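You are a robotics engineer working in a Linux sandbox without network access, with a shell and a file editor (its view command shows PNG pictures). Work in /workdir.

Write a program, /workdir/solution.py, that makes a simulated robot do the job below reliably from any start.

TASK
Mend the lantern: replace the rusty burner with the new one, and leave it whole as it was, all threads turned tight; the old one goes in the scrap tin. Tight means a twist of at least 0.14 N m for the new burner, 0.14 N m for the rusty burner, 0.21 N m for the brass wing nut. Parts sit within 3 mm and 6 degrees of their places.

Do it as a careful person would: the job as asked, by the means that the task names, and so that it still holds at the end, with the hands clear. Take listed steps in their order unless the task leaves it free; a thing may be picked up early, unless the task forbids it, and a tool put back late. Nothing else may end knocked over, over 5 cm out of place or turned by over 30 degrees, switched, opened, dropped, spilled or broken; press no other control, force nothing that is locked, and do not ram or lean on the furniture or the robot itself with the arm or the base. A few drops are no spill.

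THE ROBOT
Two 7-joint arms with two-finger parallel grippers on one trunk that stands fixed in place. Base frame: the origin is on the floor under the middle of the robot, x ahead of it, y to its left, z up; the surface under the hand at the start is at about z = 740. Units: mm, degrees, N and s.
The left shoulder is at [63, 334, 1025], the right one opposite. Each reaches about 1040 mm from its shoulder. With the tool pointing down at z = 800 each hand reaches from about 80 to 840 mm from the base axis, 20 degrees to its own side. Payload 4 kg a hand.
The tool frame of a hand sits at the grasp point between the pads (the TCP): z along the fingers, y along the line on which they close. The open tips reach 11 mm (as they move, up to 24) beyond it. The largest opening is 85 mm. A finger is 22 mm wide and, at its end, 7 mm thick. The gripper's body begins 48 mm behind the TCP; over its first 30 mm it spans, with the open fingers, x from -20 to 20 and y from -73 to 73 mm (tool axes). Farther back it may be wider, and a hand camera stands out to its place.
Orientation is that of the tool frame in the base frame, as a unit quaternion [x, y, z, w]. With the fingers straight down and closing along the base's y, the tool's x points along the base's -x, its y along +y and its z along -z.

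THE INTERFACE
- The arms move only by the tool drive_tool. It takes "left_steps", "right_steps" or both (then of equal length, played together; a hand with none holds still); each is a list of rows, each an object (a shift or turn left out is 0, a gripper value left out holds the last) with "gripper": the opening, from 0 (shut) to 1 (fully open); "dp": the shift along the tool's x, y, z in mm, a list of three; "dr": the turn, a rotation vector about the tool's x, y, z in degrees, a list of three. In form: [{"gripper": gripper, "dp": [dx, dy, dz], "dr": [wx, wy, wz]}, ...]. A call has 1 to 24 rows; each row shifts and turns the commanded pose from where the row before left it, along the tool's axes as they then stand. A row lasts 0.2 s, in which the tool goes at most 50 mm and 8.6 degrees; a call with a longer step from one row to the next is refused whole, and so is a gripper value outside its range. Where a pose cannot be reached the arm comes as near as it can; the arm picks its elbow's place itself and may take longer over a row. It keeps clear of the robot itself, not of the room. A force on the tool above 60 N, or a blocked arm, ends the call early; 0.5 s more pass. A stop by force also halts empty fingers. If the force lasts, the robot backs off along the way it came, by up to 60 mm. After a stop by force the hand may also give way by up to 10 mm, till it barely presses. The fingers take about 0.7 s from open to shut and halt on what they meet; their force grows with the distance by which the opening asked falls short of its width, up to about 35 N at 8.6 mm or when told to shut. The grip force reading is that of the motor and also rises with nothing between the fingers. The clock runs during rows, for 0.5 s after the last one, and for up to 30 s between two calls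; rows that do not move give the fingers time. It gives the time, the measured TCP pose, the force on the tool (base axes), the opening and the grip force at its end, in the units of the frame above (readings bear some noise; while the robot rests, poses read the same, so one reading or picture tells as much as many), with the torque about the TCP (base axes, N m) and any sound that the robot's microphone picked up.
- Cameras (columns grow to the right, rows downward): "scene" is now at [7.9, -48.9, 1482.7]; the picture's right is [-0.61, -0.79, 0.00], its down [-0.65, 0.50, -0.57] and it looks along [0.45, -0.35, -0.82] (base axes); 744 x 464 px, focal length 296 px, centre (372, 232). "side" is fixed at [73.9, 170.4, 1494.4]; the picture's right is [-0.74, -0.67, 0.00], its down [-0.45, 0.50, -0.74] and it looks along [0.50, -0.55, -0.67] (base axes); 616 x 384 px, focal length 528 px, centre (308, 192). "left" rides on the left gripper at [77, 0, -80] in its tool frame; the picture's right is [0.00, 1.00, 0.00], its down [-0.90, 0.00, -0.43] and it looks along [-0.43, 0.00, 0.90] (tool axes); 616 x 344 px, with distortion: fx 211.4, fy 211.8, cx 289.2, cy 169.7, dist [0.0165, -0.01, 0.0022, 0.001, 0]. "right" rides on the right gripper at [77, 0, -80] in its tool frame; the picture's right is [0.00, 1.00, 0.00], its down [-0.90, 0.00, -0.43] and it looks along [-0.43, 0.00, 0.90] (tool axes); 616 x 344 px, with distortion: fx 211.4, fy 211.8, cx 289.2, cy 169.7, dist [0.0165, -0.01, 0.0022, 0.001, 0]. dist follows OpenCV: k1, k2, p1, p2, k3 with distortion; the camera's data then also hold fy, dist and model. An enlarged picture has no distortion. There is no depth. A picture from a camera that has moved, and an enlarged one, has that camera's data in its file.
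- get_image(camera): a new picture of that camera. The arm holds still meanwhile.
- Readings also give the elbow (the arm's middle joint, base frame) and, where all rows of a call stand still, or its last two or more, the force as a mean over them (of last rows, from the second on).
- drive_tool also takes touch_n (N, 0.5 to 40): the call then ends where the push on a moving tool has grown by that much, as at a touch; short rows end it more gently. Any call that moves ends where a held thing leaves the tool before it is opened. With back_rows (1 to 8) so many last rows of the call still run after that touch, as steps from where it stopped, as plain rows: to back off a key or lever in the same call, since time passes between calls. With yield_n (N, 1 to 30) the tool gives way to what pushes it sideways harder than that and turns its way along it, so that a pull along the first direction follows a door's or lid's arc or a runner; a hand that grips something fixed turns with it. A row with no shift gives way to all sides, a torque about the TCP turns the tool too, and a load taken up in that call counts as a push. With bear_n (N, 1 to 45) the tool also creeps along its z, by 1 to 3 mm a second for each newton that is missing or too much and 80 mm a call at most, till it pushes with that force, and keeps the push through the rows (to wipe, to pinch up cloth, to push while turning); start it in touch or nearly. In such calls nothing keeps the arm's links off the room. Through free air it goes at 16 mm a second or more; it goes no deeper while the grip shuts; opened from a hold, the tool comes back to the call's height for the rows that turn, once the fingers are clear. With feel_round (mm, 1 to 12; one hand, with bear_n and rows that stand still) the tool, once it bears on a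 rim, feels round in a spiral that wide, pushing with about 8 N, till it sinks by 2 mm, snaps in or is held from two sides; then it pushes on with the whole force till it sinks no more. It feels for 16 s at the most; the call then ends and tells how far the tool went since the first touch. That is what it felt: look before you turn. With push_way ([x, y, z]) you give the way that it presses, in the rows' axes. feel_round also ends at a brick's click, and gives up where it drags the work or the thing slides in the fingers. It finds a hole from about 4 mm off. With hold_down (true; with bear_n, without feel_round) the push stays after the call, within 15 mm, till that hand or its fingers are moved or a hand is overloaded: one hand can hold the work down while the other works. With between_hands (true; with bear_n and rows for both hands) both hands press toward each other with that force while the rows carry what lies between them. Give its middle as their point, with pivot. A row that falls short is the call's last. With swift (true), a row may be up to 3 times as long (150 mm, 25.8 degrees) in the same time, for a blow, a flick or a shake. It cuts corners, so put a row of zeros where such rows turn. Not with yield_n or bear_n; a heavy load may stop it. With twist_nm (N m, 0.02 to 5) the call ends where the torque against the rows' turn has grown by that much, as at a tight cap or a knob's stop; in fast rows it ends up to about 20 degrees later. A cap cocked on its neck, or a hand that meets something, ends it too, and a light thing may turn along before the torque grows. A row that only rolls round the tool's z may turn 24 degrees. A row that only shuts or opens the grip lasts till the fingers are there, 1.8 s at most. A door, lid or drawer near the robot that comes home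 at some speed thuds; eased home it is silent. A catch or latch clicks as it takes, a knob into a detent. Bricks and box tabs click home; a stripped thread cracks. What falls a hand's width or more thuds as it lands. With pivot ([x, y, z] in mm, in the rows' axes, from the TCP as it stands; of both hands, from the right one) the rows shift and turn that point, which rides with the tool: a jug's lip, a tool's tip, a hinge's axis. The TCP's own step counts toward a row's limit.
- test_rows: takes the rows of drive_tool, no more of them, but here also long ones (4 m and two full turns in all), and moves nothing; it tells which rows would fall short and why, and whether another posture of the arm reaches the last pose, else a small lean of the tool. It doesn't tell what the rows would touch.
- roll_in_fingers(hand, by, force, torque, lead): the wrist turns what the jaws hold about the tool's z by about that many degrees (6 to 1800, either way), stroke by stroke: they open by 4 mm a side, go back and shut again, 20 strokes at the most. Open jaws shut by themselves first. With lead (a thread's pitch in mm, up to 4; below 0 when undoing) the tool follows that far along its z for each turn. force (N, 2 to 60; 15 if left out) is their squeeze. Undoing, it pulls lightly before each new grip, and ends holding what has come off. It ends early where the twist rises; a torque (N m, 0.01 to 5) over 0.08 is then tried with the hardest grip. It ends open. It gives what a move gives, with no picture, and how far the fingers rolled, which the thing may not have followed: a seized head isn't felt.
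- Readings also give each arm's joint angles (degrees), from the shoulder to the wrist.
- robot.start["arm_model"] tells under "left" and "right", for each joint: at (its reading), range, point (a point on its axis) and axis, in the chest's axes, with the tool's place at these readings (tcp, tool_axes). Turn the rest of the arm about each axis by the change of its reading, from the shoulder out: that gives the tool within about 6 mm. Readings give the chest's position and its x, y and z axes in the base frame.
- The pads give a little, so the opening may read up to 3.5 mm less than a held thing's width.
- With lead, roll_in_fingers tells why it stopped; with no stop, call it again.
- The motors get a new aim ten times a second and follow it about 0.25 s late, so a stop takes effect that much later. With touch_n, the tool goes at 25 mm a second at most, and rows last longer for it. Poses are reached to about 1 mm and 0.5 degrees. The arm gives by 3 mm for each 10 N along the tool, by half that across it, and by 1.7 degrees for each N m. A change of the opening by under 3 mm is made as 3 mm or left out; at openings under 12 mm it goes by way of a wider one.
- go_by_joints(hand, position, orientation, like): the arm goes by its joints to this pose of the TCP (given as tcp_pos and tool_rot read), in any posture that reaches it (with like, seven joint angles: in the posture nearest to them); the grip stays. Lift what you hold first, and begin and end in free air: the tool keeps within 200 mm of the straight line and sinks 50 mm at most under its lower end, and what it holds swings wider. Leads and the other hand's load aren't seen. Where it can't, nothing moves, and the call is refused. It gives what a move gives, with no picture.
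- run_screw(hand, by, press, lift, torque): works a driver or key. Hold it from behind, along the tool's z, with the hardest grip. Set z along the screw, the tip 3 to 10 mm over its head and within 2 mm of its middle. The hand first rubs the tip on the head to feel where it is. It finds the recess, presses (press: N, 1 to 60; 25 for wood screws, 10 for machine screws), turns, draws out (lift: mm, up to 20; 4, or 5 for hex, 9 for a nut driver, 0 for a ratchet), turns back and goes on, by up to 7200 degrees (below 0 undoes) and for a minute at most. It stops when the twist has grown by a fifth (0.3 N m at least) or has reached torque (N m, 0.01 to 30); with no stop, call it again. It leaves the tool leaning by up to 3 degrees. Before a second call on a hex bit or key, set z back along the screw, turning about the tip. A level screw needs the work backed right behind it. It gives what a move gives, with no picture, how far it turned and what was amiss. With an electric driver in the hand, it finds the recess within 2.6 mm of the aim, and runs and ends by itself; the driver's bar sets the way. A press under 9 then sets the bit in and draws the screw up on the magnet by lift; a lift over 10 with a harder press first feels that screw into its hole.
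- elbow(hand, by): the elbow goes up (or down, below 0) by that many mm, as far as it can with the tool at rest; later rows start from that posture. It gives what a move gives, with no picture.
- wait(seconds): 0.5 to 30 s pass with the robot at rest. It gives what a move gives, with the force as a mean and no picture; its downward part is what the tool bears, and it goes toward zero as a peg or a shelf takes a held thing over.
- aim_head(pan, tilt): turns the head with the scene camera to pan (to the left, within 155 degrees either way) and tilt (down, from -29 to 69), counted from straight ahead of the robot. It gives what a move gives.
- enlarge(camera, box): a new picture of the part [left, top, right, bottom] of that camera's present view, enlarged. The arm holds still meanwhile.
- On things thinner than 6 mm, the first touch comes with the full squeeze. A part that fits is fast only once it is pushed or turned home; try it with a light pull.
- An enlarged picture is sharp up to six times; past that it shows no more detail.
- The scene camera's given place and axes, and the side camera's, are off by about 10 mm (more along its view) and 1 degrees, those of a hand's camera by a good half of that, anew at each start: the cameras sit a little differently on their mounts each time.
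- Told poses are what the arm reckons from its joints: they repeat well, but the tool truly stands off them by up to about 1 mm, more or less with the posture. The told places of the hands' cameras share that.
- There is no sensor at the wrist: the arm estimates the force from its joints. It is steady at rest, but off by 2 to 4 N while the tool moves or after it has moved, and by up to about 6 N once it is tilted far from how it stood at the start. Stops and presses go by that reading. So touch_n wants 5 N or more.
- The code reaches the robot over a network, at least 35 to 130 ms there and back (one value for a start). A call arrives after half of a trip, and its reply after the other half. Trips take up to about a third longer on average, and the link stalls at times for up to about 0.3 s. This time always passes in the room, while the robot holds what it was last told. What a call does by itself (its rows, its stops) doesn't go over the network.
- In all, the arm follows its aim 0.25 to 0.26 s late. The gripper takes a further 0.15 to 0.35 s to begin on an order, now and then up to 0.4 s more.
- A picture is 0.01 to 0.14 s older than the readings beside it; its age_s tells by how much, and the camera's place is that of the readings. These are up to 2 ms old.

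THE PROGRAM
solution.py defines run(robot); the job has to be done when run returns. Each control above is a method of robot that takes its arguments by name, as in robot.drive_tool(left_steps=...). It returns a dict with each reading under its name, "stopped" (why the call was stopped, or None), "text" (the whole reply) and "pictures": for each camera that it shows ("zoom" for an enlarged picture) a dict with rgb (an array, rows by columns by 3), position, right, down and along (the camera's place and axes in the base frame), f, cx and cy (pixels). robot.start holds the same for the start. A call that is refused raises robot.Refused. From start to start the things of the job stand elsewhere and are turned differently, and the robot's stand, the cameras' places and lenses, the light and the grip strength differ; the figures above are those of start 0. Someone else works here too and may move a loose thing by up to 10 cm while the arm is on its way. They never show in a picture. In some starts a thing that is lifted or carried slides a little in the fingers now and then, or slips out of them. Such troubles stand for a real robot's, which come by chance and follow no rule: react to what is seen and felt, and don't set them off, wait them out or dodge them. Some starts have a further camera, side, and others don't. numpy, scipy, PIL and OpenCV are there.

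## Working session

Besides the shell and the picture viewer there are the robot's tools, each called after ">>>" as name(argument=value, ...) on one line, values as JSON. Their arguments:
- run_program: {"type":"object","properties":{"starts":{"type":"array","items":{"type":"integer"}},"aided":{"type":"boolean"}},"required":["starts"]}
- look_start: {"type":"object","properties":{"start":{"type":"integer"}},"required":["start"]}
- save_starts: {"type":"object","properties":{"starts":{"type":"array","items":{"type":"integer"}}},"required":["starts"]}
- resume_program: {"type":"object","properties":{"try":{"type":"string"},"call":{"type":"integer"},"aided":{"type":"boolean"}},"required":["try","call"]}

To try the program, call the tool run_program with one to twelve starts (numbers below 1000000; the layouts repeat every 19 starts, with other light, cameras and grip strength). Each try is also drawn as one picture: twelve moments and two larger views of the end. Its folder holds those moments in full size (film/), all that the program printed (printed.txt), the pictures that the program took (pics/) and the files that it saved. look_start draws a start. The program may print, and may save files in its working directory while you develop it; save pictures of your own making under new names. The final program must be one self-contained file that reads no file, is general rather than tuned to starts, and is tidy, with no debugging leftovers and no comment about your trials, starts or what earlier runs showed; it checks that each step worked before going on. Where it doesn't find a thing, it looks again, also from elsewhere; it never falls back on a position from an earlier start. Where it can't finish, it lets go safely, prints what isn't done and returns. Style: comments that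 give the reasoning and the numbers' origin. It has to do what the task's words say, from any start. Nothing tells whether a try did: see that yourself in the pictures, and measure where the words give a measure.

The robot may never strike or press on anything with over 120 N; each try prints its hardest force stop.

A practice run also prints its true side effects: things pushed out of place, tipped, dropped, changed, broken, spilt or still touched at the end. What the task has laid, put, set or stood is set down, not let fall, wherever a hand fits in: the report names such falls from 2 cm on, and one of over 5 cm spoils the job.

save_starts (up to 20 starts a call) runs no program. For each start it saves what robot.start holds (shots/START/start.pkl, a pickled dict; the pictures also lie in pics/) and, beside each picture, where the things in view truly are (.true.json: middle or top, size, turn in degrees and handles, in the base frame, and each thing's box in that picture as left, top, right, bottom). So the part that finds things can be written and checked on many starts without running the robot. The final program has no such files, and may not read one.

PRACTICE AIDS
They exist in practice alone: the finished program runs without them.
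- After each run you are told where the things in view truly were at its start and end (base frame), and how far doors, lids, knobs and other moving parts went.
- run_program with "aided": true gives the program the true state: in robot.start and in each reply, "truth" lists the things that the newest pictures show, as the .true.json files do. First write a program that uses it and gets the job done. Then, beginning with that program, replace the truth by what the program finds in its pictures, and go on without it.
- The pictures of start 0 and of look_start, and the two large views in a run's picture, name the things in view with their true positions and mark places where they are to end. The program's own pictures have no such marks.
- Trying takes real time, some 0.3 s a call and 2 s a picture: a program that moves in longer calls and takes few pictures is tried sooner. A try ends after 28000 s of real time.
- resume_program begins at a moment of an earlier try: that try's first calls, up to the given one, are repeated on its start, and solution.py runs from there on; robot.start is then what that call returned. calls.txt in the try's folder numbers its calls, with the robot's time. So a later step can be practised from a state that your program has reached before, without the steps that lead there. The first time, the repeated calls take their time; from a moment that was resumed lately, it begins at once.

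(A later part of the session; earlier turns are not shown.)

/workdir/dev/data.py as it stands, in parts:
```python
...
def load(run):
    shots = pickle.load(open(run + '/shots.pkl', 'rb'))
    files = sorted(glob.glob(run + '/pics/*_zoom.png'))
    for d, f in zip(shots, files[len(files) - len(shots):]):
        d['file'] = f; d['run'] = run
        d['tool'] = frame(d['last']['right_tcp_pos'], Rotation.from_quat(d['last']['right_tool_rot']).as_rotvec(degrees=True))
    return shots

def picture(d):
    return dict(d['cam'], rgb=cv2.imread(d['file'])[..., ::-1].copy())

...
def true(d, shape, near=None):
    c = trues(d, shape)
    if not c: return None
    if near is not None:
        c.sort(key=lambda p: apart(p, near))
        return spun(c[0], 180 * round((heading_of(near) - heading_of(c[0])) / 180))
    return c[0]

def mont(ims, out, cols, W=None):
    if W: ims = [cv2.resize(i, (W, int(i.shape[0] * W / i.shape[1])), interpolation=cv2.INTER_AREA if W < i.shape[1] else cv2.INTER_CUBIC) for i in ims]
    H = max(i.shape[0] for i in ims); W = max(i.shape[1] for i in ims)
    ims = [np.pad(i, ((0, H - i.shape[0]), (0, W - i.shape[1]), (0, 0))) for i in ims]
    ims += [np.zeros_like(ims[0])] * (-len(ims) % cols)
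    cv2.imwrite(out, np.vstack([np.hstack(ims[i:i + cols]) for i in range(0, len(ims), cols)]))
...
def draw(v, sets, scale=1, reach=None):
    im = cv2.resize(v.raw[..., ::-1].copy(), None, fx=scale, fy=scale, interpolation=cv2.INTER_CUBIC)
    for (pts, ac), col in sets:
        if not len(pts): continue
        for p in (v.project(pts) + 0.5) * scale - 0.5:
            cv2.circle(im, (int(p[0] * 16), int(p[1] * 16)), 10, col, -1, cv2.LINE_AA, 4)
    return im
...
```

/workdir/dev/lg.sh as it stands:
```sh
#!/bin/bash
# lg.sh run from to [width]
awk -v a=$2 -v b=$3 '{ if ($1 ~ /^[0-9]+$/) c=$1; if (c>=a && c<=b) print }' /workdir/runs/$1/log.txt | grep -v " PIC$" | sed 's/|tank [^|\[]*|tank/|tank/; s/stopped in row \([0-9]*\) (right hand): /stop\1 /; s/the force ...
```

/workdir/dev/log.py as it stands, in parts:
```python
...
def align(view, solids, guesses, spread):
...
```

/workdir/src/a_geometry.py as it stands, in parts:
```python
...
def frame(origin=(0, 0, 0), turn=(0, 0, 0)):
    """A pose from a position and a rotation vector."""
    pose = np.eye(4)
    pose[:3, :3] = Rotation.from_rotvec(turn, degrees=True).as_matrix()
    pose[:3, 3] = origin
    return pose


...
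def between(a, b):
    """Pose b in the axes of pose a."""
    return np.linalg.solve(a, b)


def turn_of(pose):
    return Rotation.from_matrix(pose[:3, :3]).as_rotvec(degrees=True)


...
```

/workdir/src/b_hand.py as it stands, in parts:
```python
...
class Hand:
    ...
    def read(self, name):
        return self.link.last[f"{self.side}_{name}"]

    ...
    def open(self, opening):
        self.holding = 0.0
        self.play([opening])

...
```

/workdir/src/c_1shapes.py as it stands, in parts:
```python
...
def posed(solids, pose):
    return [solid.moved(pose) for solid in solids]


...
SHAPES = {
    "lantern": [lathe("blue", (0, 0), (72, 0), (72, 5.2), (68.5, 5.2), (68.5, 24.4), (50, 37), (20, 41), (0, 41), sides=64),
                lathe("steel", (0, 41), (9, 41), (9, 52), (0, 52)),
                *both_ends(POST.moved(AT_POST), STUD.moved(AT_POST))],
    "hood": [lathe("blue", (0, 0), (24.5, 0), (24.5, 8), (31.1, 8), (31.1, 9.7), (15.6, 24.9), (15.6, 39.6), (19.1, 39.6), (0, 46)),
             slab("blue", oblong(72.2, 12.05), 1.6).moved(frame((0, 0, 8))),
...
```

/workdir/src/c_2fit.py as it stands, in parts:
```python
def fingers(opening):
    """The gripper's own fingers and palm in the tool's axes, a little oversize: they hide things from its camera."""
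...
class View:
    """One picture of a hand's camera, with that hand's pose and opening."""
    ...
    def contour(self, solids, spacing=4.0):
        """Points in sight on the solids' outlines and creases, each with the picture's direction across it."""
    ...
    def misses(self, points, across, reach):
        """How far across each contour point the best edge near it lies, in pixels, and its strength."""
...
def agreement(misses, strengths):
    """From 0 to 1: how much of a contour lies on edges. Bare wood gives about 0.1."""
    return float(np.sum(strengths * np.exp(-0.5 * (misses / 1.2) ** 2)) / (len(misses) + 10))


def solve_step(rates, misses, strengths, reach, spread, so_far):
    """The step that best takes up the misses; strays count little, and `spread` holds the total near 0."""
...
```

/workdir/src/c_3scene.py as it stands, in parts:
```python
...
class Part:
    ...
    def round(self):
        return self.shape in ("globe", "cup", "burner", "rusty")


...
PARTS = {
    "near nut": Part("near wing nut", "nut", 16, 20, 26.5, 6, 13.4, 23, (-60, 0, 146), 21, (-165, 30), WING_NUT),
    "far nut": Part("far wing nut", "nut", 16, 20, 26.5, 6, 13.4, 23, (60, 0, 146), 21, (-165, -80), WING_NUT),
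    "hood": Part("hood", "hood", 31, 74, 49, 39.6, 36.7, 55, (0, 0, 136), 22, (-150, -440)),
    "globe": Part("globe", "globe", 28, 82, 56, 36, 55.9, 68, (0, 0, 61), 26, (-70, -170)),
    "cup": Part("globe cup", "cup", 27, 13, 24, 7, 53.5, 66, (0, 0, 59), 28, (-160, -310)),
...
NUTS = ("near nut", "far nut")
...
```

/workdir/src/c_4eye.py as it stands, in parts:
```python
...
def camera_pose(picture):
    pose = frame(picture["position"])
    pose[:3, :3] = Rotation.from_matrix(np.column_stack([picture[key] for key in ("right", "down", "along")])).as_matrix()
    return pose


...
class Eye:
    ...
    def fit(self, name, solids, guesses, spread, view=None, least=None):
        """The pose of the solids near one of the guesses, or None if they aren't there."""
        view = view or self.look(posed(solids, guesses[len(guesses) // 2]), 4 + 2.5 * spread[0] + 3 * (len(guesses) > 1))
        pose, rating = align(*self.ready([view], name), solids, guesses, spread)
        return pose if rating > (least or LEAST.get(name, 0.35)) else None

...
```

```bash
cd /workdir && dev/lg.sh 048_start32 255 302 230; echo ------; dev/lg.sh 048_start40 0 45 200
```

```text
255 t533 pick_up/lift_elbow Relbow [519.0 -111.5 852.8] b-47 F[-0 -1 4] Tz0.01 w42.2 J-8,6,52,-77 e-245,1354 L32 |tank 519 -112 820 y165 t0 
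256 t536 pick_up/travel R10 [359.7 -310.5 809.3] b-15 F[-0 0 2] Tz-0.12 w50.6 J-13,13,24,-32 e-357,1405 L32 |burner 359 -310 759 y-58 t0 |tank 519 -112 820 y165 t0 
   # fit confirm/on_bench new r0.53 at [359.3 -309.8 740.0] d[-0.5 -0.0 -0.0 | 0.0 0.0 -0.0] err 0.3 0.2 h42.9 (t0 z740)
258 t536 pick_up/close_on R1 [359.7 -310.3 809.1] b-15 F[-0 0 1] Tz-0.14 w50.6 J-13,13,24,-32 e-356,1405 L32 |burner 359 -310 759 y-58 t0 |tank 519 -112 820 y165 t0 
259 t539 pick_up/close_on R9 [358.9 -309.5 766.9] b-15 F[1 -0 2] Tz-0.26 w50.6 J-8,16,14,-35 e-344,1380 L32 |burner 359 -310 759 y-58 t0 |tank 519 -112 820 y165 t0 
260 t540 pick_up/close_on/shut R1 [359.2 -309.8 767.4] b-15 F[1 -1 1] Tz-0.12 w33.6 J-8,16,15,-35 e-344,1380 L32 |burner 359 -309 759 y-58 t0 |tank 519 -112 820 y165 t0 
261 t541 pick_up R4 [359.7 -309.7 783.1] b-15 F[1 0 -0] Tz-0.16 w33.6 J-10,15,18,-34 e-349,1391 L32 |burner 359 -309 775 y-58 t0 |tank 519 -112 820 y165 t0 
262 t545 refit/put_on/travel R14 [519.5 -110.5 879.0] b37 F[-1 -1 1] Tz0.03 w33.6 J-30,22,59,-6 e-301,1349 L32 |burner 519 -111 871 y-5 t0 |tank 519 -112 820 y165 t0 
263 t546 refit/put_on/travel R2 [519.3 -111.4 836.6] b37 F[-1 -0 1] Tz-0.09 w33.6 J-28,24,53,-7 e-294,1333 L32 |tank 519 -112 820 y165 t0 
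   # fit put_on/in_hand new r0.56 at [519.3 -111.3 819.2] d[-0.1 0.7 6.0 | -0.0 0.0 -0.0] err 0.3 0.7 h42.3 (t0 z809)
   # fit put_on/seat lantern r0.55 at [519.5 -111.2 740.0] d[-0.1 0.0 -0.0 | -0.0 -0.0 0.0] err 0.5 0.8 h0.2 (t0 z740)
266 t548 refit/put_on R4 [519.1 -111.3 826.6] b37 F[-0 -1 2] Tz0.05 w33.6 J-28,24,51,-8 e-292,1329 L32 |burner 519 -111 818 y-5 t0 |tank 519 -112 820 y165 t0 
267 t550 refit/put_on R8 [519.9 -111.0 811.5] b37 F[-1 0 4] Tz-0.07 w33.6 J-27,25,50,-8 e-288,1322 L32 |burner 519 -112 807 y-7 t0 |tank 519 -112 820 y165 t0 
268 t552 refit/put_on R7 [517.0 -111.4 825.3] b38 F[0 3 -22] Tz-0.38 w33.6 J-27,24,52,-8 e-289,1329 L35 |burner 517 -111 815 y-7 t7 |tank 517 -109 827 y163 t7 
   # fit put_on/in_hand new r0.33 at [516.8 -110.6 804.6] d[0.5 1.5 2.8 | 0.0 0.0 -0.0] err -0.2 -0.6 h44.5 (t7 z794)
   # TROUBLE refit/put_on: ('the new burner has shifted in the fingers',)
270 t555 park/set_down/travel R14 [378.4 -295.0 815.2] b-9 F[1 -0 0] Tz-0.12 w21.1 J-16,15,28,-30 e-355,1403 L14 |burner 377 -295 788 y-62 t23 |tank 483 -196 820 y132 t0 
   # TROUBLE park/set_down/travel: ('the part has slid a long way in the fingers',)
271 t556 park/set_down/travel R2 [350.5 -310.1 810.7] b-15 F[1 -0 -1] Tz-0.30 w21.1 J-13,14,23,-33 e-355,1408 L15 |burner 349 -311 783 y-68 t23 |tank 483 -196 820 y132 t0 
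272 t557 put_down/park/set_down R1 [350.5 -310.1 811.6] b-15 F[1 -1 -1] Tz-0.28 w21.1 J-13,14,23,-33 e-356,1409 L15 |burner 349 -311 784 y-68 t23 |tank 483 -196 820 y132 t0 
273 t560 put_down/park/set_down R24 [350.5 -310.3 791.4] b-15 F[0 1 1] Tz-0.20 w21.1 J-11,16,19,-35 e-351,1398 L14 |burner 349 -311 764 y-68 t23 |tank 483 -196 820 y132 t0 ['stop12 touch
274 t562 set_down/let_go/open R1 [350.4 -310.3 791.5] b-15 F[1 1 1] Tz-0.20 w46.1 J-11,16,19,-35 e-351,1398 L14 |burner 337 -314 759 y-68 t0 |tank 483 -196 820 y132 t0 
275 t563 put_down/park/set_down R3 [350.5 -310.3 833.8] b-15 F[0 1 -1] Tz-0.33 w46.1 J-15,12,28,-31 e-358,1419 L14 |burner 337 -314 759 y-68 t0 |tank 483 -196 820 y132 t0 
   # fit confirm/on_bench new r0.21 at [346.6 -310.6 740.0] d[-3.7 -1.3 0.0 | 0.0 0.0 0.0] err 9.6 3.4 h53.3 (t0 z740)
277 t564 search/find/rise_to R5 [350.1 -310.0 940.5] b-15 F[0 2 -1] Tz-0.23 w46.1 J-19,3,52,-22 e-346,1443 L14 |globe 419 -312 781 y-119 t0 |tank 483 -196 820 y132 t0 
278 t566 search/find/travel R1 [350.0 -310.1 940.3] b-15 F[0 3 -1] Tz-0.23 w84.8 J-19,3,52,-22 e-346,1443 L14 |globe 419 -312 781 y-119 t0 |tank 483 -196 820 y132 t0 
280 t567 search/find/travel R3 [334.5 -315.1 829.5] b-15 F[0 0 1] Tz-0.07 w84.8 J-14,11,26,-30 e-357,1421 L14 |burner 337 -314 759 y-68 t0 |tank 483 -196 820 y132 t0 
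   # fit find/at_rest new r0.57 at [337.4 -313.5 740.0] d[3.4 1.5 -0.0 | -0.0 0.0 0.0] err 0.4 0.5 h68.0 (t0 z740)
   # fit find/at_rest new r0.31 at [330.0 -306.7 740.0] d[4.0 -8.3 0.0 | 0.0 0.0 -90.4] err -7.0 7.3 h-22.4 (t0 z740)
   # fit find/at_rest new r0.22 at [330.5 -311.8 740.0] d[3.5 -3.2 0.0 | 0.0 0.0 71.0] err -6.5 2.2 h-41.0 (t0 z740)
282 t571 recover/let_go/open R1 [334.2 -315.1 829.7] b-15 F[0 0 1] Tz-0.01 w84.8 J-14,11,26,-30 e-357,1421 L14 |burner 337 -314 759 y-68 t0 |tank 483 -196 820 y132 t0 
283 t573 recover/clear_of R4 [333.9 -314.5 872.6] b-15 F[-1 0 -0] Tz-0.23 w84.8 J-17,7,36,-26 e-355,1435 L14 |burner 337 -314 759 y-68 t0 |tank 483 -196 820 y132 t0 
284 t574 go_over/lift_elbow Relbow [333.8 -314.6 872.3] b-15 F[-0 -0 -0] Tz-0.23 w84.8 J-17,7,36,-26 e-355,1435 L13 |burner 337 -314 759 y-68 t0 |tank 483 -196 820 y132 t0 
285 t576 go_over/travel R8 [519.3 -110.7 853.5] b-47 F[-1 0 0] Tz-0.05 w41.9 J-9,7,52,-78 e-245,1354 L13 |tank 483 -196 820 y132 t0 
   # fit measure_lantern/on_bench lantern r0.13 at [513.9 -109.5 740.0] d[-5.8 0.2 0.0 | -0.0 -0.0 -14.9] err 30.9 86.5 h18.3 (t0 z740)
   # fit measure_lantern/on_bench lantern r0.18 at [505.4 -109.4 740.0] d[-14.0 -1.9 0.0 | 0.0 0.0 60.2] err 22.4 86.6 h-86.6 (t0 z740)
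288 t581 measure_lantern/release_hold/rise_to R6 [518.8 -111.4 981.4] b-47 F[-0 1 -1] Tz-0.30 w41.9 J-11,6,72,-76 e-267,1388 L13 |tank 483 -196 820 y132 t0 
289 t582 measure_lantern/release_hold/ease_off L2 [506.8 -46.8 772.1] b100 F[-2 -1 5] Tz0.26 w0.0 J-19,-108,41,-4 e318,1225 L5 |nut 350 -80 750 y135 t0 |tank 483 -196 820 y132 t0 
290 t583 measure_lantern/release_hold/ease_off L1 [507.0 -46.9 775.9] b100 F[-1 0 1] Tz0.06 w0.0 J-19,-107,41,-4 e320,1226 L1 |nut 350 -80 750 y135 t0 |tank 483 -196 820 y132 t0 
291 t585 go_over/measure_lantern/release_hold L8 [489.1 51.5 875.9] b100 F[-2 -2 0] Tz0.23 w0.0 J-17,-88,46,-20 e388,1322 L0 |nut 350 -80 750 y135 t0 |tank 483 -196 820 y132 t0 
292 t587 go_over/measure_lantern/release_hold L8 [429.2 261.1 1079.9] b100 F[-1 -1 -0] Tz0.03 w0.0 J29,-5,81,-105 e296,1440 L-0 |bracket 510 342 802 y-90 t0 |tank 483 -196 820 y132 t0 
293 t588 measure_lantern/release_hold/lift_elbow Lelbow [429.2 260.8 1079.7] b100 F[-1 -1 -0] Tz0.03 w0.0 J29,-5,81,-105 e296,1440 L-0 |bracket 510 342 802 y-90 t0 |tank 483 -196 820 y132 t0 
294 t590 search/find/travel R1 [518.9 -111.5 980.9] b-47 F[-1 1 0] Tz-0.19 w85.1 J-11,6,72,-76 e-266,1388 L-0 |tank 483 -196 820 y132 t0 
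   # fit find/candidates lantern r0.60 at [483.0 -195.6 740.0] d[-4.0 -0.6 0.0 | 0.0 -0.0 -47.9] err 0.0 0.4 h0.1 (t0 z740)
296 t592 search/find/travel R5 [482.5 -195.9 998.2] b-18 F[-0 2 1] Tz-0.10 w85.1 J-16,6,69,-41 e-320,1417 L0 |tank 483 -196 820 y132 t0 
   # fit find/at_rest lantern r0.61 at [483.7 -195.8 740.0] d[0.6 0.4 0.0 | 0.0 0.0 -0.3] err 0.7 0.2 h-0.2 (t0 z740)
   # TROUBLE go_over/measure_lantern: ('the lantern has been moved',)
   # TROUBLE let_go/open/call: ('drive_tool was refused (1.0011764705882353 is not a number from 0 to 1)',)
   # TROUBLE let_go/open/call: ('drive_tool was refused (1.0011764705882353 is not a number from 0 to 1)',)
   # TROUBLE let_go/open/call: ('drive_tool was refused (1.0011764705882353 is not a number from 0 to 1)',)
298 t594 lay_down/let_go/open R1 [482.8 -195.8 998.3] b-18 F[-0 2 0] Tz-0.11 w85.1 J-16,6,69,-42 e-320,1417 L-0 |tank 483 -196 820 y132 t0 
299 t595 stand_clear/rise_to R1 [482.9 -195.7 1010.6] b-18 F[-0 1 -1] Tz-0.31 w85.1 J-16,6,71,-41 e-320,1418 L0 |tank 483 -196 820 y132 t0 
mount 0.8 3.1 2.1 -0.29 0.40 0.02
------
1 t14 survey/unfold Lgo_by_joints [429.8 259.9 1080.6] b100 F[1 -1 -2] Tz-0.15 w85.1 J-9,1,81,-112 e332,1440 L-2 |bracket 510 292 802 y-90 t0 |tank 585 -230 820 y-75 t0 
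2 t19 survey/unfold Rgo_by_joints [480.4 -169.9 1100.0] b-114 F[-0 -3 1] Tz-0.17 w85.1 J2,-0,88,-134 e-285,1423 L-2 |nut 570 -172 896 y-75 t0 |tank 585 -230 820 y-75 t0 
3 t19 survey/look_round/travel R1 [470.7 -146.9 1099.7] b-114 F[-0 -1 1] Tz-0.24 w85.1 J1,-0,88,-137 e-279,1423 L-2 |nut 570 -172 896 y-75 t0 |tank 585 -230 820 y-75 t0 
5 t21 survey/look_round R4 [470.8 -146.7 1100.0] b-23 F[-2 -1 -0] Tz-0.13 w85.1 J-61,26,92,-69 e-376,1394 L-1 |nut 570 -172 896 y-75 t0 |tank 585 -230 820 y-75 t0 
6 t22 survey/look_round/travel R2 [488.8 -192.8 1100.1] b-23 F[-2 0 -0] Tz-0.08 w85.1 J-61,25,92,-63 e-397,1395 L-1 |hood 585 -230 913 y-75 t0 |tank 585 -230 820 y-75 t0 
8 t24 survey/look_round R4 [488.6 -193.6 1099.6] b67 F[-0 -1 0] Tz-0.02 w85.1 J-87,42,101,13 e-443,1344 L-1 |hood 585 -230 913 y-75 t0 |tank 585 -230 820 y-75 t0 
9 t25 survey/look_round/travel R2 [471.5 -147.4 1100.3] b66 F[-1 0 -0] Tz-0.02 w85.1 J-84,41,100,8 e-411,1351 L-1 |nut 570 -172 896 y-75 t0 |tank 585 -230 820 y-75 t0 
11 t28 survey/look_round R4 [471.3 -146.7 1099.6] b156 F[-1 -3 1] Tz-0.05 w85.1 J-106,57,114,85 e-419,1278 L-1 |nut 570 -172 896 y-75 t0 |tank 585 -230 820 y-75 t0 
12 t28 survey/look_round/travel R2 [488.5 -193.1 1100.2] b156 F[-2 -2 1] Tz-0.17 w85.1 J-102,54,110,94 e-455,1297 L-2 |hood 585 -230 913 y-75 t0 |tank 585 -230 820 y-75 t0 
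14 t32 survey/look_round/lift_elbow Relbow [488.6 -193.1 1099.9] b156 F[-2 -3 1] Tz-0.17 w85.1 J-11,4,88,136 e-311,1422 L-1 |hood 585 -230 913 y-75 t0 |tank 585 -230 820 y-75 t0 
   # fit survey/candidates lantern r0.55 at [596.8 -236.9 740.0] d[10.8 -2.9 0.0 | -0.0 -0.0 -75.0] err 11.8 -6.9 h-0.0 (t0 z740)
   # fit survey/candidates lantern r0.58 at [591.1 -218.3 740.0] d[5.1 15.7 0.0 | 0.0 -0.0 -75.3] err 6.1 11.7 h-0.3 (t0 z740)
   # fit survey/candidates lantern r0.54 at [573.4 -223.0 740.0] d[-12.6 11.0 0.0 | -0.0 0.0 -75.3] err -11.6 7.0 h-0.3 (t0 z740)
   # fit survey/candidates lantern r0.52 at [578.5 -241.4 740.0] d[-7.5 -7.4 0.0 | -0.0 0.0 -75.3] err -6.5 -11.4 h-0.3 (t0 z740)
15 t36 calibrate_on/look_round/travel R6 [585.5 -193.9 1000.6] b147 F[-1 -2 1] Tz-0.12 w85.1 J-7,4,78,130 e-292,1373 L-2 |hood 585 -230 913 y-75 t0 |tank 585 -230 820 y-75 t0 
17 t38 survey/calibrate_on/look_round R4 [585.8 -193.4 1000.2] b57 F[-0 -2 2] Tz-0.04 w85.1 J65,-40,89,70 e-126,1321 L-2 |hood 585 -230 913 y-75 t0 |tank 585 -230 820 y-75 t0 
18 t38 calibrate_on/look_round/travel R2 [596.7 -243.0 1000.4] b57 F[-1 1 1] Tz-0.04 w85.1 J63,-38,88,75 e-152,1324 L-2 |hood 585 -230 913 y-75 t0 |tank 585 -230 820 y-75 t0 
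20 t41 survey/calibrate_on/look_round R4 [596.6 -242.2 1000.1] b-33 F[1 -0 1] Tz-0.07 w85.1 J84,-53,98,-6 e-105,1273 L-2 |hood 585 -230 913 y-75 t0 |tank 585 -230 820 y-75 t0 
21 t42 calibrate_on/look_round/travel R2 [585.9 -193.4 999.7] b-33 F[-2 -1 1] Tz-0.07 w85.1 J85,-54,98,-11 e-80,1270 L-1 |hood 585 -230 913 y-75 t0 |tank 585 -230 820 y-75 t0 
23 t44 survey/calibrate_on/look_round R4 [585.5 -193.5 999.8] b-123 F[0 -1 2] Tz-0.09 w85.1 J100,-65,107,-96 e-58,1220 L-1 |hood 585 -230 913 y-75 t0 |tank 585 -230 820 y-75 t0 
24 t45 calibrate_on/look_round/travel R2 [596.3 -242.4 1000.6] b-123 F[-2 -1 2] Tz-0.10 w85.1 J92,-59,102,-93 e-93,1249 L-1 |hood 585 -230 913 y-75 t0 |tank 585 -230 820 y-75 t0 
26 t49 calibrate_on/look_round/lift_elbow Relbow [595.9 -243.1 1000.0] b-123 F[-2 -1 0] Tz-0.11 w85.1 J4,-2,78,-130 e-290,1374 L-1 |hood 585 -230 913 y-75 t0 |tank 585 -230 820 y-75 t0 
   # fit calibrate_on/calibrate None r0.51 at [577.5 -239.6 740.0] d[17.2 -18.5 0.0 | -0.0 -0.0 -0.1] 
   # fit calibrate_on/calibrate None r0.57 at [574.9 -222.2 740.0] d[-0.3 -16.6 0.0 | -0.0 0.0 0.3] 
   # fit calibrate_on/calibrate None r0.53 at [592.2 -220.1 740.0] d[2.1 0.6 0.0 | 0.0 0.0 0.1] 
   # fit calibrate_on/calibrate None r0.55 at [594.6 -237.0 740.0] d[19.0 -1.3 -0.0 | 0.0 -0.0 0.2] 
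27 t54 survey/look_round/travel R9 [457.1 -405.4 1099.9] b-149 F[-1 -1 2] Tz-0.09 w85.1 J14,-3,85,-135 e-336,1436 L-1 |nut 600 -288 896 y-75 t0 |tank 585 -230 820 y-75 t0 
29 t56 survey/look_round R4 [457.2 -406.2 1100.2] b-59 F[-0 -1 1] Tz-0.06 w85.1 J-56,17,87,-65 e-442,1422 L-1 |nut 600 -288 896 y-75 t0 |tank 585 -230 820 y-75 t0 
30 t56 survey/look_round/travel R2 [443.5 -454.7 1099.6] b-59 F[-1 -1 1] Tz-0.01 w85.1 J-55,16,87,-57 e-448,1423 L-1 |nut 600 -288 896 y-75 t0 |tank 585 -230 820 y-75 t0 
32 t59 survey/look_round R4 [442.8 -454.6 1100.4] b31 F[0 -1 -0] Tz-0.05 w85.1 J-83,32,94,18 e-531,1386 L-1 |nut 600 -288 896 y-75 t0 |tank 585 -230 820 y-75 t0 
33 t60 survey/look_round/travel R2 [455.3 -406.1 1099.4] b30 F[0 -2 -1] Tz-0.03 w85.1 J-80,30,93,12 e-511,1392 L-1 |nut 600 -288 896 y-75 t0 |tank 585 -230 820 y-75 t0 
35 t62 survey/look_round R4 [455.7 -405.5 1100.6] b121 F[-2 -2 1] Tz-0.09 w85.1 J-106,49,107,83 e-593,1311 L-1 |nut 600 -288 896 y-75 t0 |tank 585 -230 820 y-75 t0 
36 t63 survey/look_round/travel R2 [443.7 -454.3 1100.0] b121 F[0 -0 0] Tz-0.10 w85.1 J-102,46,104,93 e-600,1326 L-0 |nut 600 -288 896 y-75 t0 |tank 585 -230 820 y-75 t0 
38 t66 survey/look_round/lift_elbow Relbow [443.6 -453.9 1099.9] b121 F[1 0 0] Tz-0.13 w85.1 J-32,8,86,131 e-405,1432 L-0 |nut 600 -288 896 y-75 t0 |tank 585 -230 820 y-75 t0 
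   # fit survey/candidates lantern r0.51 at [589.7 -241.7 740.0] d[3.7 -1.7 -0.0 | -0.0 -0.0 -75.1] err 4.7 -11.7 h-0.1 (t0 z740)
   # fit survey/candidates lantern r0.55 at [597.6 -222.9 740.0] d[11.6 17.1 0.0 | -0.0 -0.0 -75.7] err 12.6 7.1 h-0.7 (t0 z740)
   # fit survey/candidates lantern r0.55 at [572.8 -236.1 740.0] d[-13.2 3.9 -0.0 | -0.0 0.0 -75.3] err -12.2 -6.1 h-0.3 (t0 z740)
39 t70 calibrate_on/look_round/travel R11 [591.8 -198.5 1000.5] b147 F[0 1 2] Tz0.00 w85.1 J-37,22,82,117 e-356,1352 L-0 |hood 585 -230 913 y-75 t0 |tank 585 -230 820 y-75 t0 
41 t72 survey/calibrate_on/look_round R4 [592.2 -198.0 1000.1] b56 F[-2 -2 -1] Tz-0.04 w85.1 J36,-21,81,58 e-199,1358 L-0 |hood 585 -230 913 y-75 t0 |tank 585 -230 820 y-75 t0 
42 t73 calibrate_on/look_round/travel R2 [602.6 -246.7 999.9] b57 F[-0 0 -0] Tz-0.07 w85.1 J35,-21,81,63 e-222,1359 L-0 |hood 585 -230 913 y-75 t0 |tank 585 -230 820 y-75 t0 
44 t75 survey/calibrate_on/look_round R4 [602.8 -246.8 1000.1] b-33 F[-1 -2 -2] Tz0.00 w85.1 J70,-44,91,-12 e-138,1306 L-1 |hood 585 -230 913 y-75 t0 |tank 585 -230 820 y-75 t0 
45 t76 calibrate_on/look_round/travel R2 [592.8 -198.6 1000.6] b-33 F[0 -2 2] Tz-0.07 w85.1 J70,-43,91,-18 e-118,1308 L-1 |hood 585 -230 913 y-75 t0 |tank 585 -230 820 y-75 t0 
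```

View /workdir/runs/048_start32/film.png

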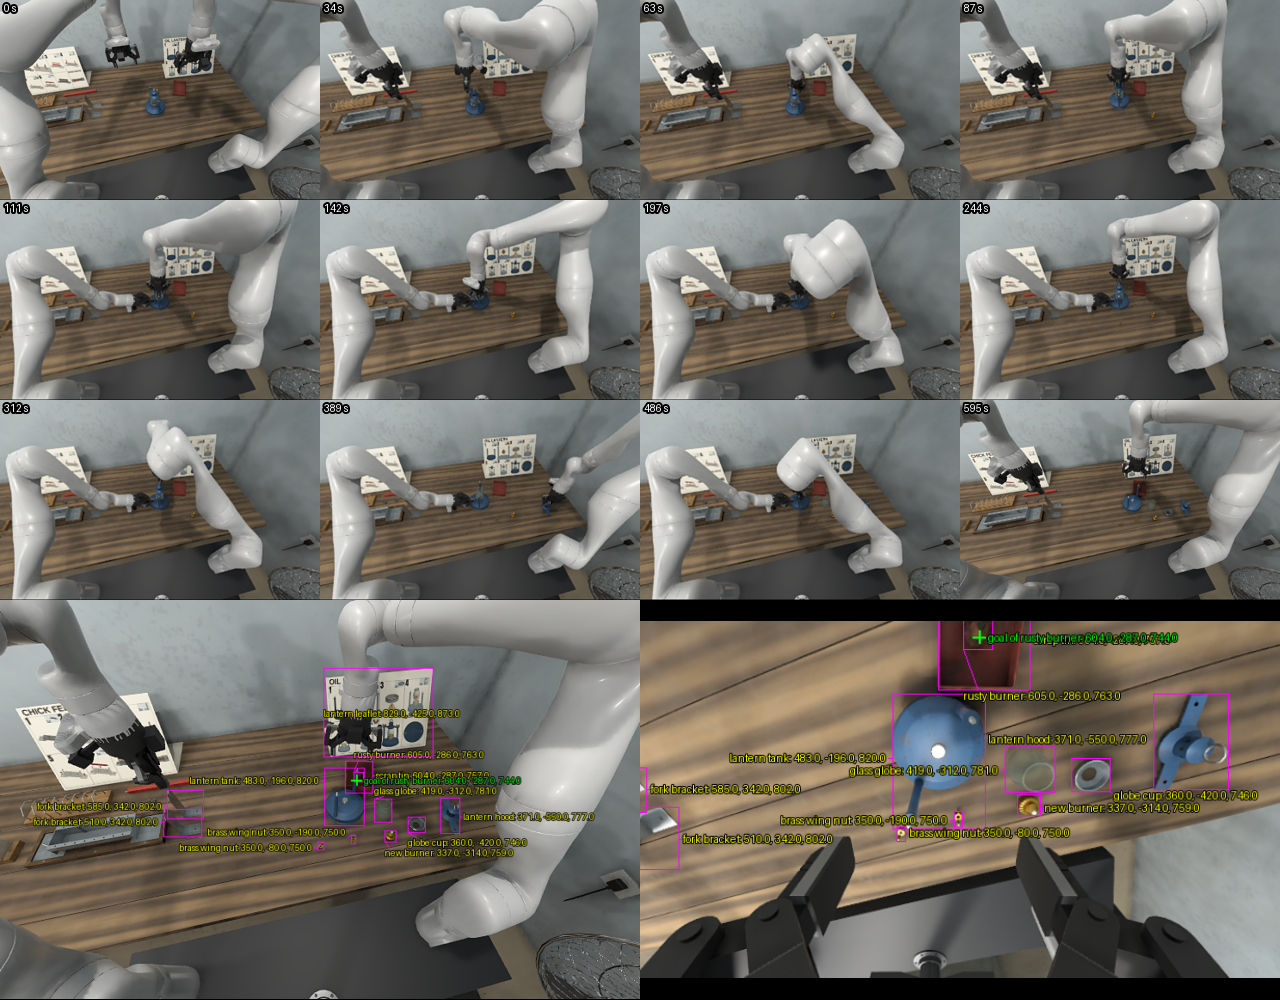

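```bash
cd /workdir && cat > tmp/cal.py <<'EOF'
import sys
exec(open('/workdir/dev/data.py').read())
run=sys.argv[1]
S=load(run)
S=[d for d in S if 'calibrate_on' in d['where']]
for k in range(0,len(S),4):
    ds=S[k:k+4]
    told0=ds[0]['more']['eye.told']
    views=[]
    for d in ds:
        tool=np.eye(4); c=d['cam']
        tool=camera_pose(c)@np.linalg.inv(told0); tool[:3,3]=d['tool'][:3,3]
        v=View(picture(d),tool,d['last']['right_width']); v.raw=picture(d)['rgb']; views.append(v)
    mount=told0
    def ready():
        for v in views: v.pose, v.screens = v.tool@mount, posed(fingers(v.opening), v.tool)
        return views
    lantern=ds[0]['at']['lantern']
    solids=SHAPES['lantern']+[s for n in ('hood',*NUTS) for s in posed(SHAPES[PARTS[n].shape], frame(PARTS[n].seat))]
    fits=[between(lantern, align(v, solids, [lantern], (7,7,0,0,0,3))[0]) for v in ready()]
    lantern = lantern @ frame(np.mean([fit[:3, 3] for fit in fits], axis=0), np.median([turn_of(f) for f in fits], axis=0))
    print('start', lantern[:2,3].round(1), true(ds[0],'lantern')[:2,3])
    spread, total = np.array([50, 50, 0, 0, 0, 20, 2.5, 2.5, 2.5, 0.3, 0.3, 0.3]), np.zeros(12)
    for reach in (14, 14, 10, 10, 7, 5, 4, 3, 3, 2, 2):
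        rates, found = [], []
        for view in ready():
            points, across = view.contour(posed(solids, lantern))
            rates.append(np.hstack([view.rates(points, across, lantern), -view.rates(points, across, view.pose)]))
            found.append(view.misses(points, across, reach))
        step = solve_step(np.vstack(rates), *np.hstack(found), reach, spread, total)
        total += step
        lantern, mount = lantern @ frame(step[:3], step[3:6]), mount @ frame(step[6:9], step[9:])
        print(reach, total.round(2), [round(agreement(*p),2) for p in found])
    if k==0:
        mont([draw(v,[(v.contour(posed(solids,lantern)),(0,255,0))]) for v in ready()],'tmp/a.png',2,600)
        print([v.f for v in views])
EOF
python tmp/cal.py runs/048_start40; grep -h "^mount" runs/04[18]_*/log.txt
```

```text
start [ 584.8 -229.7] [ 585. -230.]
14 [-0.34  0.23  0.    0.    0.   -0.53 -8.42 -1.14  0.44 -0.33  3.    0.81] [0.09, 0.08, 0.08, 0.08]
14 [-0.43  0.41  0.    0.   -0.   -1.08 -7.53 -2.39  0.76 -0.73  3.26  1.08] [0.11, 0.12, 0.12, 0.12]
10 [-0.45  0.39  0.    0.   -0.   -2.01 -5.12 -2.27  1.27 -0.65  2.85  1.13] [0.19, 0.16, 0.2, 0.21]
10 [-0.33  0.49  0.   -0.   -0.   -2.73 -2.6  -2.27  1.16 -0.66  2.43  1.07] [0.19, 0.18, 0.21, 0.22]
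7 [-0.02  0.35  0.   -0.   -0.   -3.06 -0.18 -0.9   1.27 -0.35  2.09  0.74] [0.21, 0.2, 0.22, 0.24]
5 [ 0.17  0.18  0.   -0.    0.   -2.93  1.64 -0.15  1.23 -0.21  1.81  0.61] [0.29, 0.27, 0.27, 0.31]
4 [ 0.13  0.08  0.    0.    0.   -2.61  3.05  0.06  0.83 -0.19  1.59  0.58] [0.34, 0.31, 0.29, 0.34]
3 [ 0.1   0.06  0.    0.    0.   -2.33  3.78  0.22  0.72 -0.17  1.48  0.55] [0.37, 0.34, 0.31, 0.36]
3 [ 0.11  0.06  0.    0.    0.   -2.12  4.37  0.3   0.59 -0.16  1.4   0.49] [0.37, 0.35, 0.31, 0.37]
2 [ 0.12  0.05  0.    0.    0.   -1.88  5.06  0.4   0.74 -0.13  1.29  0.4 ] [0.38, 0.35, 0.32, 0.37]
2 [ 0.02  0.04  0.    0.    0.   -1.57  6.04  0.41  0.77 -0.12  1.15  0.33] [0.38, 0.35, 0.32, 0.38]
[383.2, 386.7, 369.4, 391.4]
start [ 586.9 -228.7] [ 585. -230.]
14 [ 0.32  0.22 -0.   -0.    0.   -0.55 -8.86 -1.54 -1.23 -0.5   3.    1.22] [0.08, 0.08, 0.1, 0.1]
14 [ 0.23 -0.18  0.   -0.   -0.   -1.59 -8.2  -3.37 -1.97 -1.1   3.28  1.45] [0.08, 0.11, 0.13, 0.14]
10 [ 0.26 -0.39  0.   -0.    0.   -2.45 -4.79 -2.75 -1.53 -0.99  2.7   1.42] [0.13, 0.18, 0.17, 0.2]
10 [ 0.41 -0.61  0.   -0.    0.   -2.57 -1.52 -2.36 -0.57 -0.85  2.23  1.08] [0.14, 0.17, 0.19, 0.2]
7 [ 0.49 -0.9   0.   -0.    0.   -2.25  1.   -1.91 -0.62 -0.72  1.85  0.86] [0.19, 0.19, 0.24, 0.28]
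5 [ 0.63 -1.35 -0.   -0.    0.   -2.03  2.43 -0.91 -0.59 -0.45  1.66  0.6 ] [0.22, 0.21, 0.27, 0.33]
4 [ 0.76 -1.84 -0.   -0.    0.   -2.07  3.58 -0.23 -0.27 -0.27  1.51  0.47] [0.26, 0.28, 0.33, 0.36]
3 [ 0.7  -2.04  0.    0.   -0.   -1.96  4.68  0.01  0.29 -0.19  1.34  0.41] [0.33, 0.33, 0.33, 0.36]
3 [ 0.64 -2.12  0.    0.   -0.   -1.69  5.56  0.12  0.81 -0.14  1.21  0.37] [0.36, 0.35, 0.33, 0.37]
2 [ 0.62 -2.11  0.    0.   -0.   -1.44  6.24  0.19  1.01 -0.11  1.11  0.29] [0.38, 0.37, 0.34, 0.38]
2 [ 0.59 -2.11  0.    0.   -0.   -1.13  6.95  0.28  1.26 -0.08  1.01  0.21] [0.39, 0.38, 0.34, 0.4]
start [ 759.6 -696.2] [ 585. -230.]
14 [ 2.18  0.92 -0.   -0.   -0.   -0.31 -0.21 -1.92 -3.67 -0.53 -0.03  0.24] [0.09, 0.08, 0.07, 0.09]
14 [ 3.48  1.71 -0.   -0.   -0.   -0.41 -0.73 -3.13 -5.76 -0.87  0.    0.41] [0.09, 0.07, 0.08, 0.09]
10 [ 3.66  2.96 -0.   -0.   -0.    0.4  -0.64 -2.95 -6.43 -0.85 -0.03  0.23] [0.1, 0.09, 0.09, 0.12]
10 [ 3.65  3.06 -0.   -0.   -0.    1.03 -0.4  -2.81 -6.23 -0.82 -0.12  0.3 ] [0.12, 0.09, 0.09, 0.12]
7 [ 2.91  3.03 -0.   -0.   -0.    1.31  0.02 -2.44 -4.99 -0.69 -0.23  0.23] [0.14, 0.11, 0.11, 0.14]
5 [ 2.23  3.33 -0.   -0.   -0.    1.7  -0.11 -2.02 -4.09 -0.56 -0.18  0.1 ] [0.16, 0.12, 0.13, 0.16]
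4 [ 1.49  3.4  -0.   -0.   -0.    1.95 -0.25 -1.66 -3.1  -0.44 -0.15  0.  ] [0.17, 0.12, 0.14, 0.17]
3 [ 1.05  3.31 -0.    0.   -0.    2.02 -0.22 -1.28 -2.46 -0.3  -0.15 -0.02] [0.18, 0.13, 0.14, 0.18]
3 [ 0.74  3.22 -0.   -0.   -0.    2.22 -0.08 -1.08 -1.93 -0.22 -0.18 -0.04] [0.18, 0.13, 0.14, 0.18]
2 [ 0.5   3.2  -0.    0.   -0.    2.45 -0.27 -0.85 -1.48 -0.13 -0.13 -0.05] [0.18, 0.14, 0.14, 0.19]
2 [ 0.17  3.19 -0.   -0.   -0.    2.65 -0.28 -0.69 -0.78 -0.05 -0.13 -0.08] [0.18, 0.13, 0.14, 0.19]
start [ 634.9 -103.2] [ 585. -230.]
14 [ 0.38  1.36  0.    0.   -0.    0.15 -3.1   2.11  1.88  0.46  0.81 -0.15] [0.04, 0.03, 0.04, 0.05]
14 [ 0.42  2.59  0.    0.   -0.   -0.38 -3.56  3.88  4.89  0.77  0.83 -0.01] [0.05, 0.03, 0.04, 0.07]
10 [ 0.61  2.95  0.    0.    0.   -0.5  -2.68  3.88  6.09  0.72  0.62  0.1 ] [0.07, 0.09, 0.06, 0.08]
10 [ 0.82  3.01  0.    0.    0.   -0.39 -2.58  4.02  6.31  0.73  0.55  0.17] [0.07, 0.09, 0.07, 0.08]
7 [ 1.07  3.09  0.    0.    0.   -0.37 -1.6   3.24  5.05  0.41  0.25  0.14] [0.08, 0.12, 0.09, 0.1]
5 [ 1.24  3.1   0.    0.    0.   -0.43 -1.06  2.43  3.65  0.12  0.09  0.15] [0.1, 0.14, 0.1, 0.11]
4 [ 1.35  3.1   0.    0.   -0.   -0.46 -0.78  2.01  3.08 -0.04  0.01  0.1 ] [0.1, 0.15, 0.11, 0.12]
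3 [ 1.44  3.1   0.    0.    0.   -0.47 -0.62  1.97  2.59 -0.07 -0.03  0.08] [0.11, 0.15, 0.11, 0.13]
3 [ 1.47  3.09  0.    0.    0.   -0.53 -0.48  1.96  2.17 -0.09 -0.05  0.07] [0.11, 0.15, 0.11, 0.13]
2 [ 1.6   3.14  0.    0.   -0.   -0.51 -0.46  1.94  1.66 -0.11 -0.04  0.05] [0.11, 0.15, 0.12, 0.13]
2 [ 1.63  3.17  0.    0.    0.   -0.51 -0.5   2.03  1.54 -0.08 -0.03  0.05] [0.11, 0.15, 0.12, 0.13]
start [ 584.8 -229.7] [ 585. -230.]
14 [-0.24  0.13  0.    0.   -0.   -0.29 -9.12 -1.05  0.82 -0.3   3.16  1.  ] [0.09, 0.09, 0.09, 0.08]
14 [-0.55  0.28  0.    0.   -0.   -0.5  -8.74 -2.47  0.6  -0.73  3.48  0.97] [0.12, 0.13, 0.14, 0.13]
10 [-0.56  0.34  0.    0.   -0.   -1.13 -6.57 -2.33  1.25 -0.64  3.12  0.86] [0.18, 0.17, 0.2, 0.19]
10 [-0.43  0.26  0.    0.   -0.   -1.8  -3.84 -2.31  1.85 -0.58  2.69  0.71] [0.17, 0.16, 0.19, 0.2]
7 [-0.18  0.24  0.   -0.   -0.   -2.68 -1.25 -1.17  1.81 -0.33  2.22  0.76] [0.2, 0.19, 0.2, 0.24]
5 [ 0.04  0.15  0.   -0.    0.   -2.89  0.91 -0.23  1.39 -0.16  1.91  0.58] [0.25, 0.25, 0.23, 0.29]
4 [ 0.11  0.04  0.    0.    0.   -2.72  2.12 -0.08  1.   -0.16  1.72  0.54] [0.32, 0.29, 0.29, 0.34]
3 [ 0.08 -0.01  0.    0.    0.   -2.46  3.14  0.1   0.74 -0.14  1.56  0.52] [0.35, 0.32, 0.29, 0.35]
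3 [ 0.08  0.01  0.    0.    0.   -2.18  3.82  0.24  0.84 -0.12  1.46  0.46] [0.36, 0.33, 0.3, 0.37]
2 [ 0.08  0.02  0.   -0.    0.   -1.93  4.65  0.43  0.81 -0.09  1.34  0.38] [0.37, 0.35, 0.31, 0.36]
2 [ 0.06  0.02  0.    0.    0.   -1.64  5.35  0.39  0.79 -0.09  1.24  0.29] [0.37, 0.35, 0.31, 0.37]
start [ 702.1 -334.6] [ 585. -230.]
14 [-0.62  0.75  0.    0.    0.    0.2   1.84  0.62  1.68  0.21 -0.3  -0.59] [0.07, 0.05, 0.08, 0.08]
14 [-0.98  1.41  0.    0.   -0.    0.2   3.23  0.33  2.29  0.16 -0.53 -0.96] [0.07, 0.06, 0.07, 0.08]
10 [-0.94  1.57  0.    0.    0.   -0.19  3.44  0.44  2.02  0.17 -0.57 -0.78] [0.09, 0.08, 0.09, 0.09]
10 [-0.88  1.72  0.    0.    0.   -0.34  3.26  0.52  1.43  0.16 -0.5  -0.72] [0.09, 0.08, 0.09, 0.1]
7 [-0.85  1.69  0.   -0.    0.   -0.47  2.83  0.64  1.42  0.18 -0.38 -0.56] [0.1, 0.1, 0.11, 0.11]
5 [-0.96  1.62  0.   -0.    0.   -0.58  2.1   0.47  0.98  0.1  -0.19 -0.32] [0.12, 0.11, 0.12, 0.12]
4 [-0.84  1.6   0.   -0.    0.   -0.61  1.63  0.44  0.53  0.08 -0.07 -0.21] [0.13, 0.12, 0.14, 0.14]
3 [-0.81  1.62  0.   -0.    0.   -0.66  1.36  0.3   0.53  0.06 -0.01 -0.15] [0.13, 0.13, 0.15, 0.15]
3 [-0.74  1.58  0.   -0.    0.   -0.68  1.2   0.22  0.32  0.04  0.03 -0.11] [0.13, 0.13, 0.15, 0.15]
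2 [-0.6   1.57  0.   -0.    0.   -0.74  1.17  0.07  0.1  -0.    0.04 -0.07] [0.13, 0.13, 0.15, 0.15]
2 [-0.55  1.51  0.   -0.    0.   -0.67  1.07  0.02  0.09 -0.02  0.05 -0.06] [0.13, 0.13, 0.15, 0.15]
start [ 584.8 -229.9] [ 585. -230.]
14 [ 0.24 -0.54 -0.    0.   -0.   -1.13 -8.65 -2.09 -1.59 -0.64  3.03  1.3 ] [0.07, 0.08, 0.09, 0.06]
14 [-0.   -0.75  0.    0.    0.   -1.83 -7.35 -3.12  0.36 -0.84  3.06  1.64] [0.13, 0.16, 0.14, 0.15]
10 [-0.21 -0.65  0.    0.   -0.   -2.44 -4.95 -3.14  1.14 -0.77  2.66  1.56] [0.16, 0.23, 0.21, 0.16]
10 [-0.23 -0.76  0.    0.   -0.   -3.07 -2.38 -3.36  1.19 -0.82  2.25  1.43] [0.17, 0.23, 0.21, 0.17]
7 [-0.1  -0.57  0.    0.   -0.   -3.23 -0.56 -2.22  1.42 -0.56  2.01  1.02] [0.21, 0.24, 0.26, 0.18]
5 [-0.11 -0.29  0.    0.   -0.   -3.08  0.93 -1.04  1.54 -0.32  1.83  0.7 ] [0.26, 0.27, 0.32, 0.26]
4 [-0.17 -0.18  0.    0.   -0.   -2.78  1.98 -0.38  1.69 -0.18  1.69  0.6 ] [0.28, 0.33, 0.33, 0.31]
3 [-0.15 -0.15  0.    0.   -0.   -2.49  3.08 -0.14  1.71 -0.14  1.5   0.64] [0.29, 0.35, 0.35, 0.32]
3 [-0.03 -0.11  0.    0.   -0.   -2.22  4.04 -0.07  1.58 -0.13  1.35  0.65] [0.3, 0.37, 0.37, 0.32]
2 [-0.02 -0.08  0.   -0.   -0.   -2.    4.78 -0.08  1.46 -0.14  1.24  0.59] [0.31, 0.37, 0.37, 0.34]
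2 [-0.01 -0.07  0.   -0.    0.   -1.74  5.52 -0.02  1.37 -0.13  1.13  0.51] [0.33, 0.38, 0.37, 0.34]
mount -2.2 -3.6 -7.4 -0.12 -0.17 0.37
mount -1.6 5.5 -0.1 0.14 -0.22 -0.24
mount -7.2 0.1 0.8 -0.62 0.13 0.47
mount 1.6 0.9 4.6 -0.37 -0.09 -0.53
mount -6.3 4.2 -9.8 0.29 -0.22 0.30
mount 0.0 -2.4 -2.0 0.06 0.02 -0.31
mount -1.8 -2.4 6.2 0.54 0.54 0.40
mount -1.4 1.3 -0.9 -0.18 -0.40 -0.21
mount 3.1 -4.8 -1.9 0.55 0.23 0.11
mount -1.9 5.0 -12.3 0.15 -0.24 -0.11
mount -1.4 6.8 -2.3 0.07 -0.26 -0.58
mount -1.9 3.8 2.6 0.28 0.26 -0.25
mount -6.1 4.3 -9.9 0.26 -0.28 0.42
mount 0.8 3.1 2.1 -0.29 0.40 0.02
mount -3.2 -6.9 -3.6 0.32 0.47 -0.95
mount -2.3 3.7 -10.0 -0.32 -0.38 -0.17
mount 6.5 -0.6 0.2 -0.46 0.23 0.11
mount -0.7 -2.3 -4.6 0.48 -0.14 -0.15
mount -1.4 -4.2 1.0 -0.06 0.39 0.15
mount 2.3 4.1 -1.2 0.20 0.16 0.43
mount 5.7 3.9 -17.0 0.17 0.28 -0.28
mount 0.0 -0.0 0.0 -0.00 -0.00 0.00
mount 3.4 8.8 -3.3 -0.67 0.53 0.03
mount 2.2 4.6 -5.6 0.11 0.14 0.15
```

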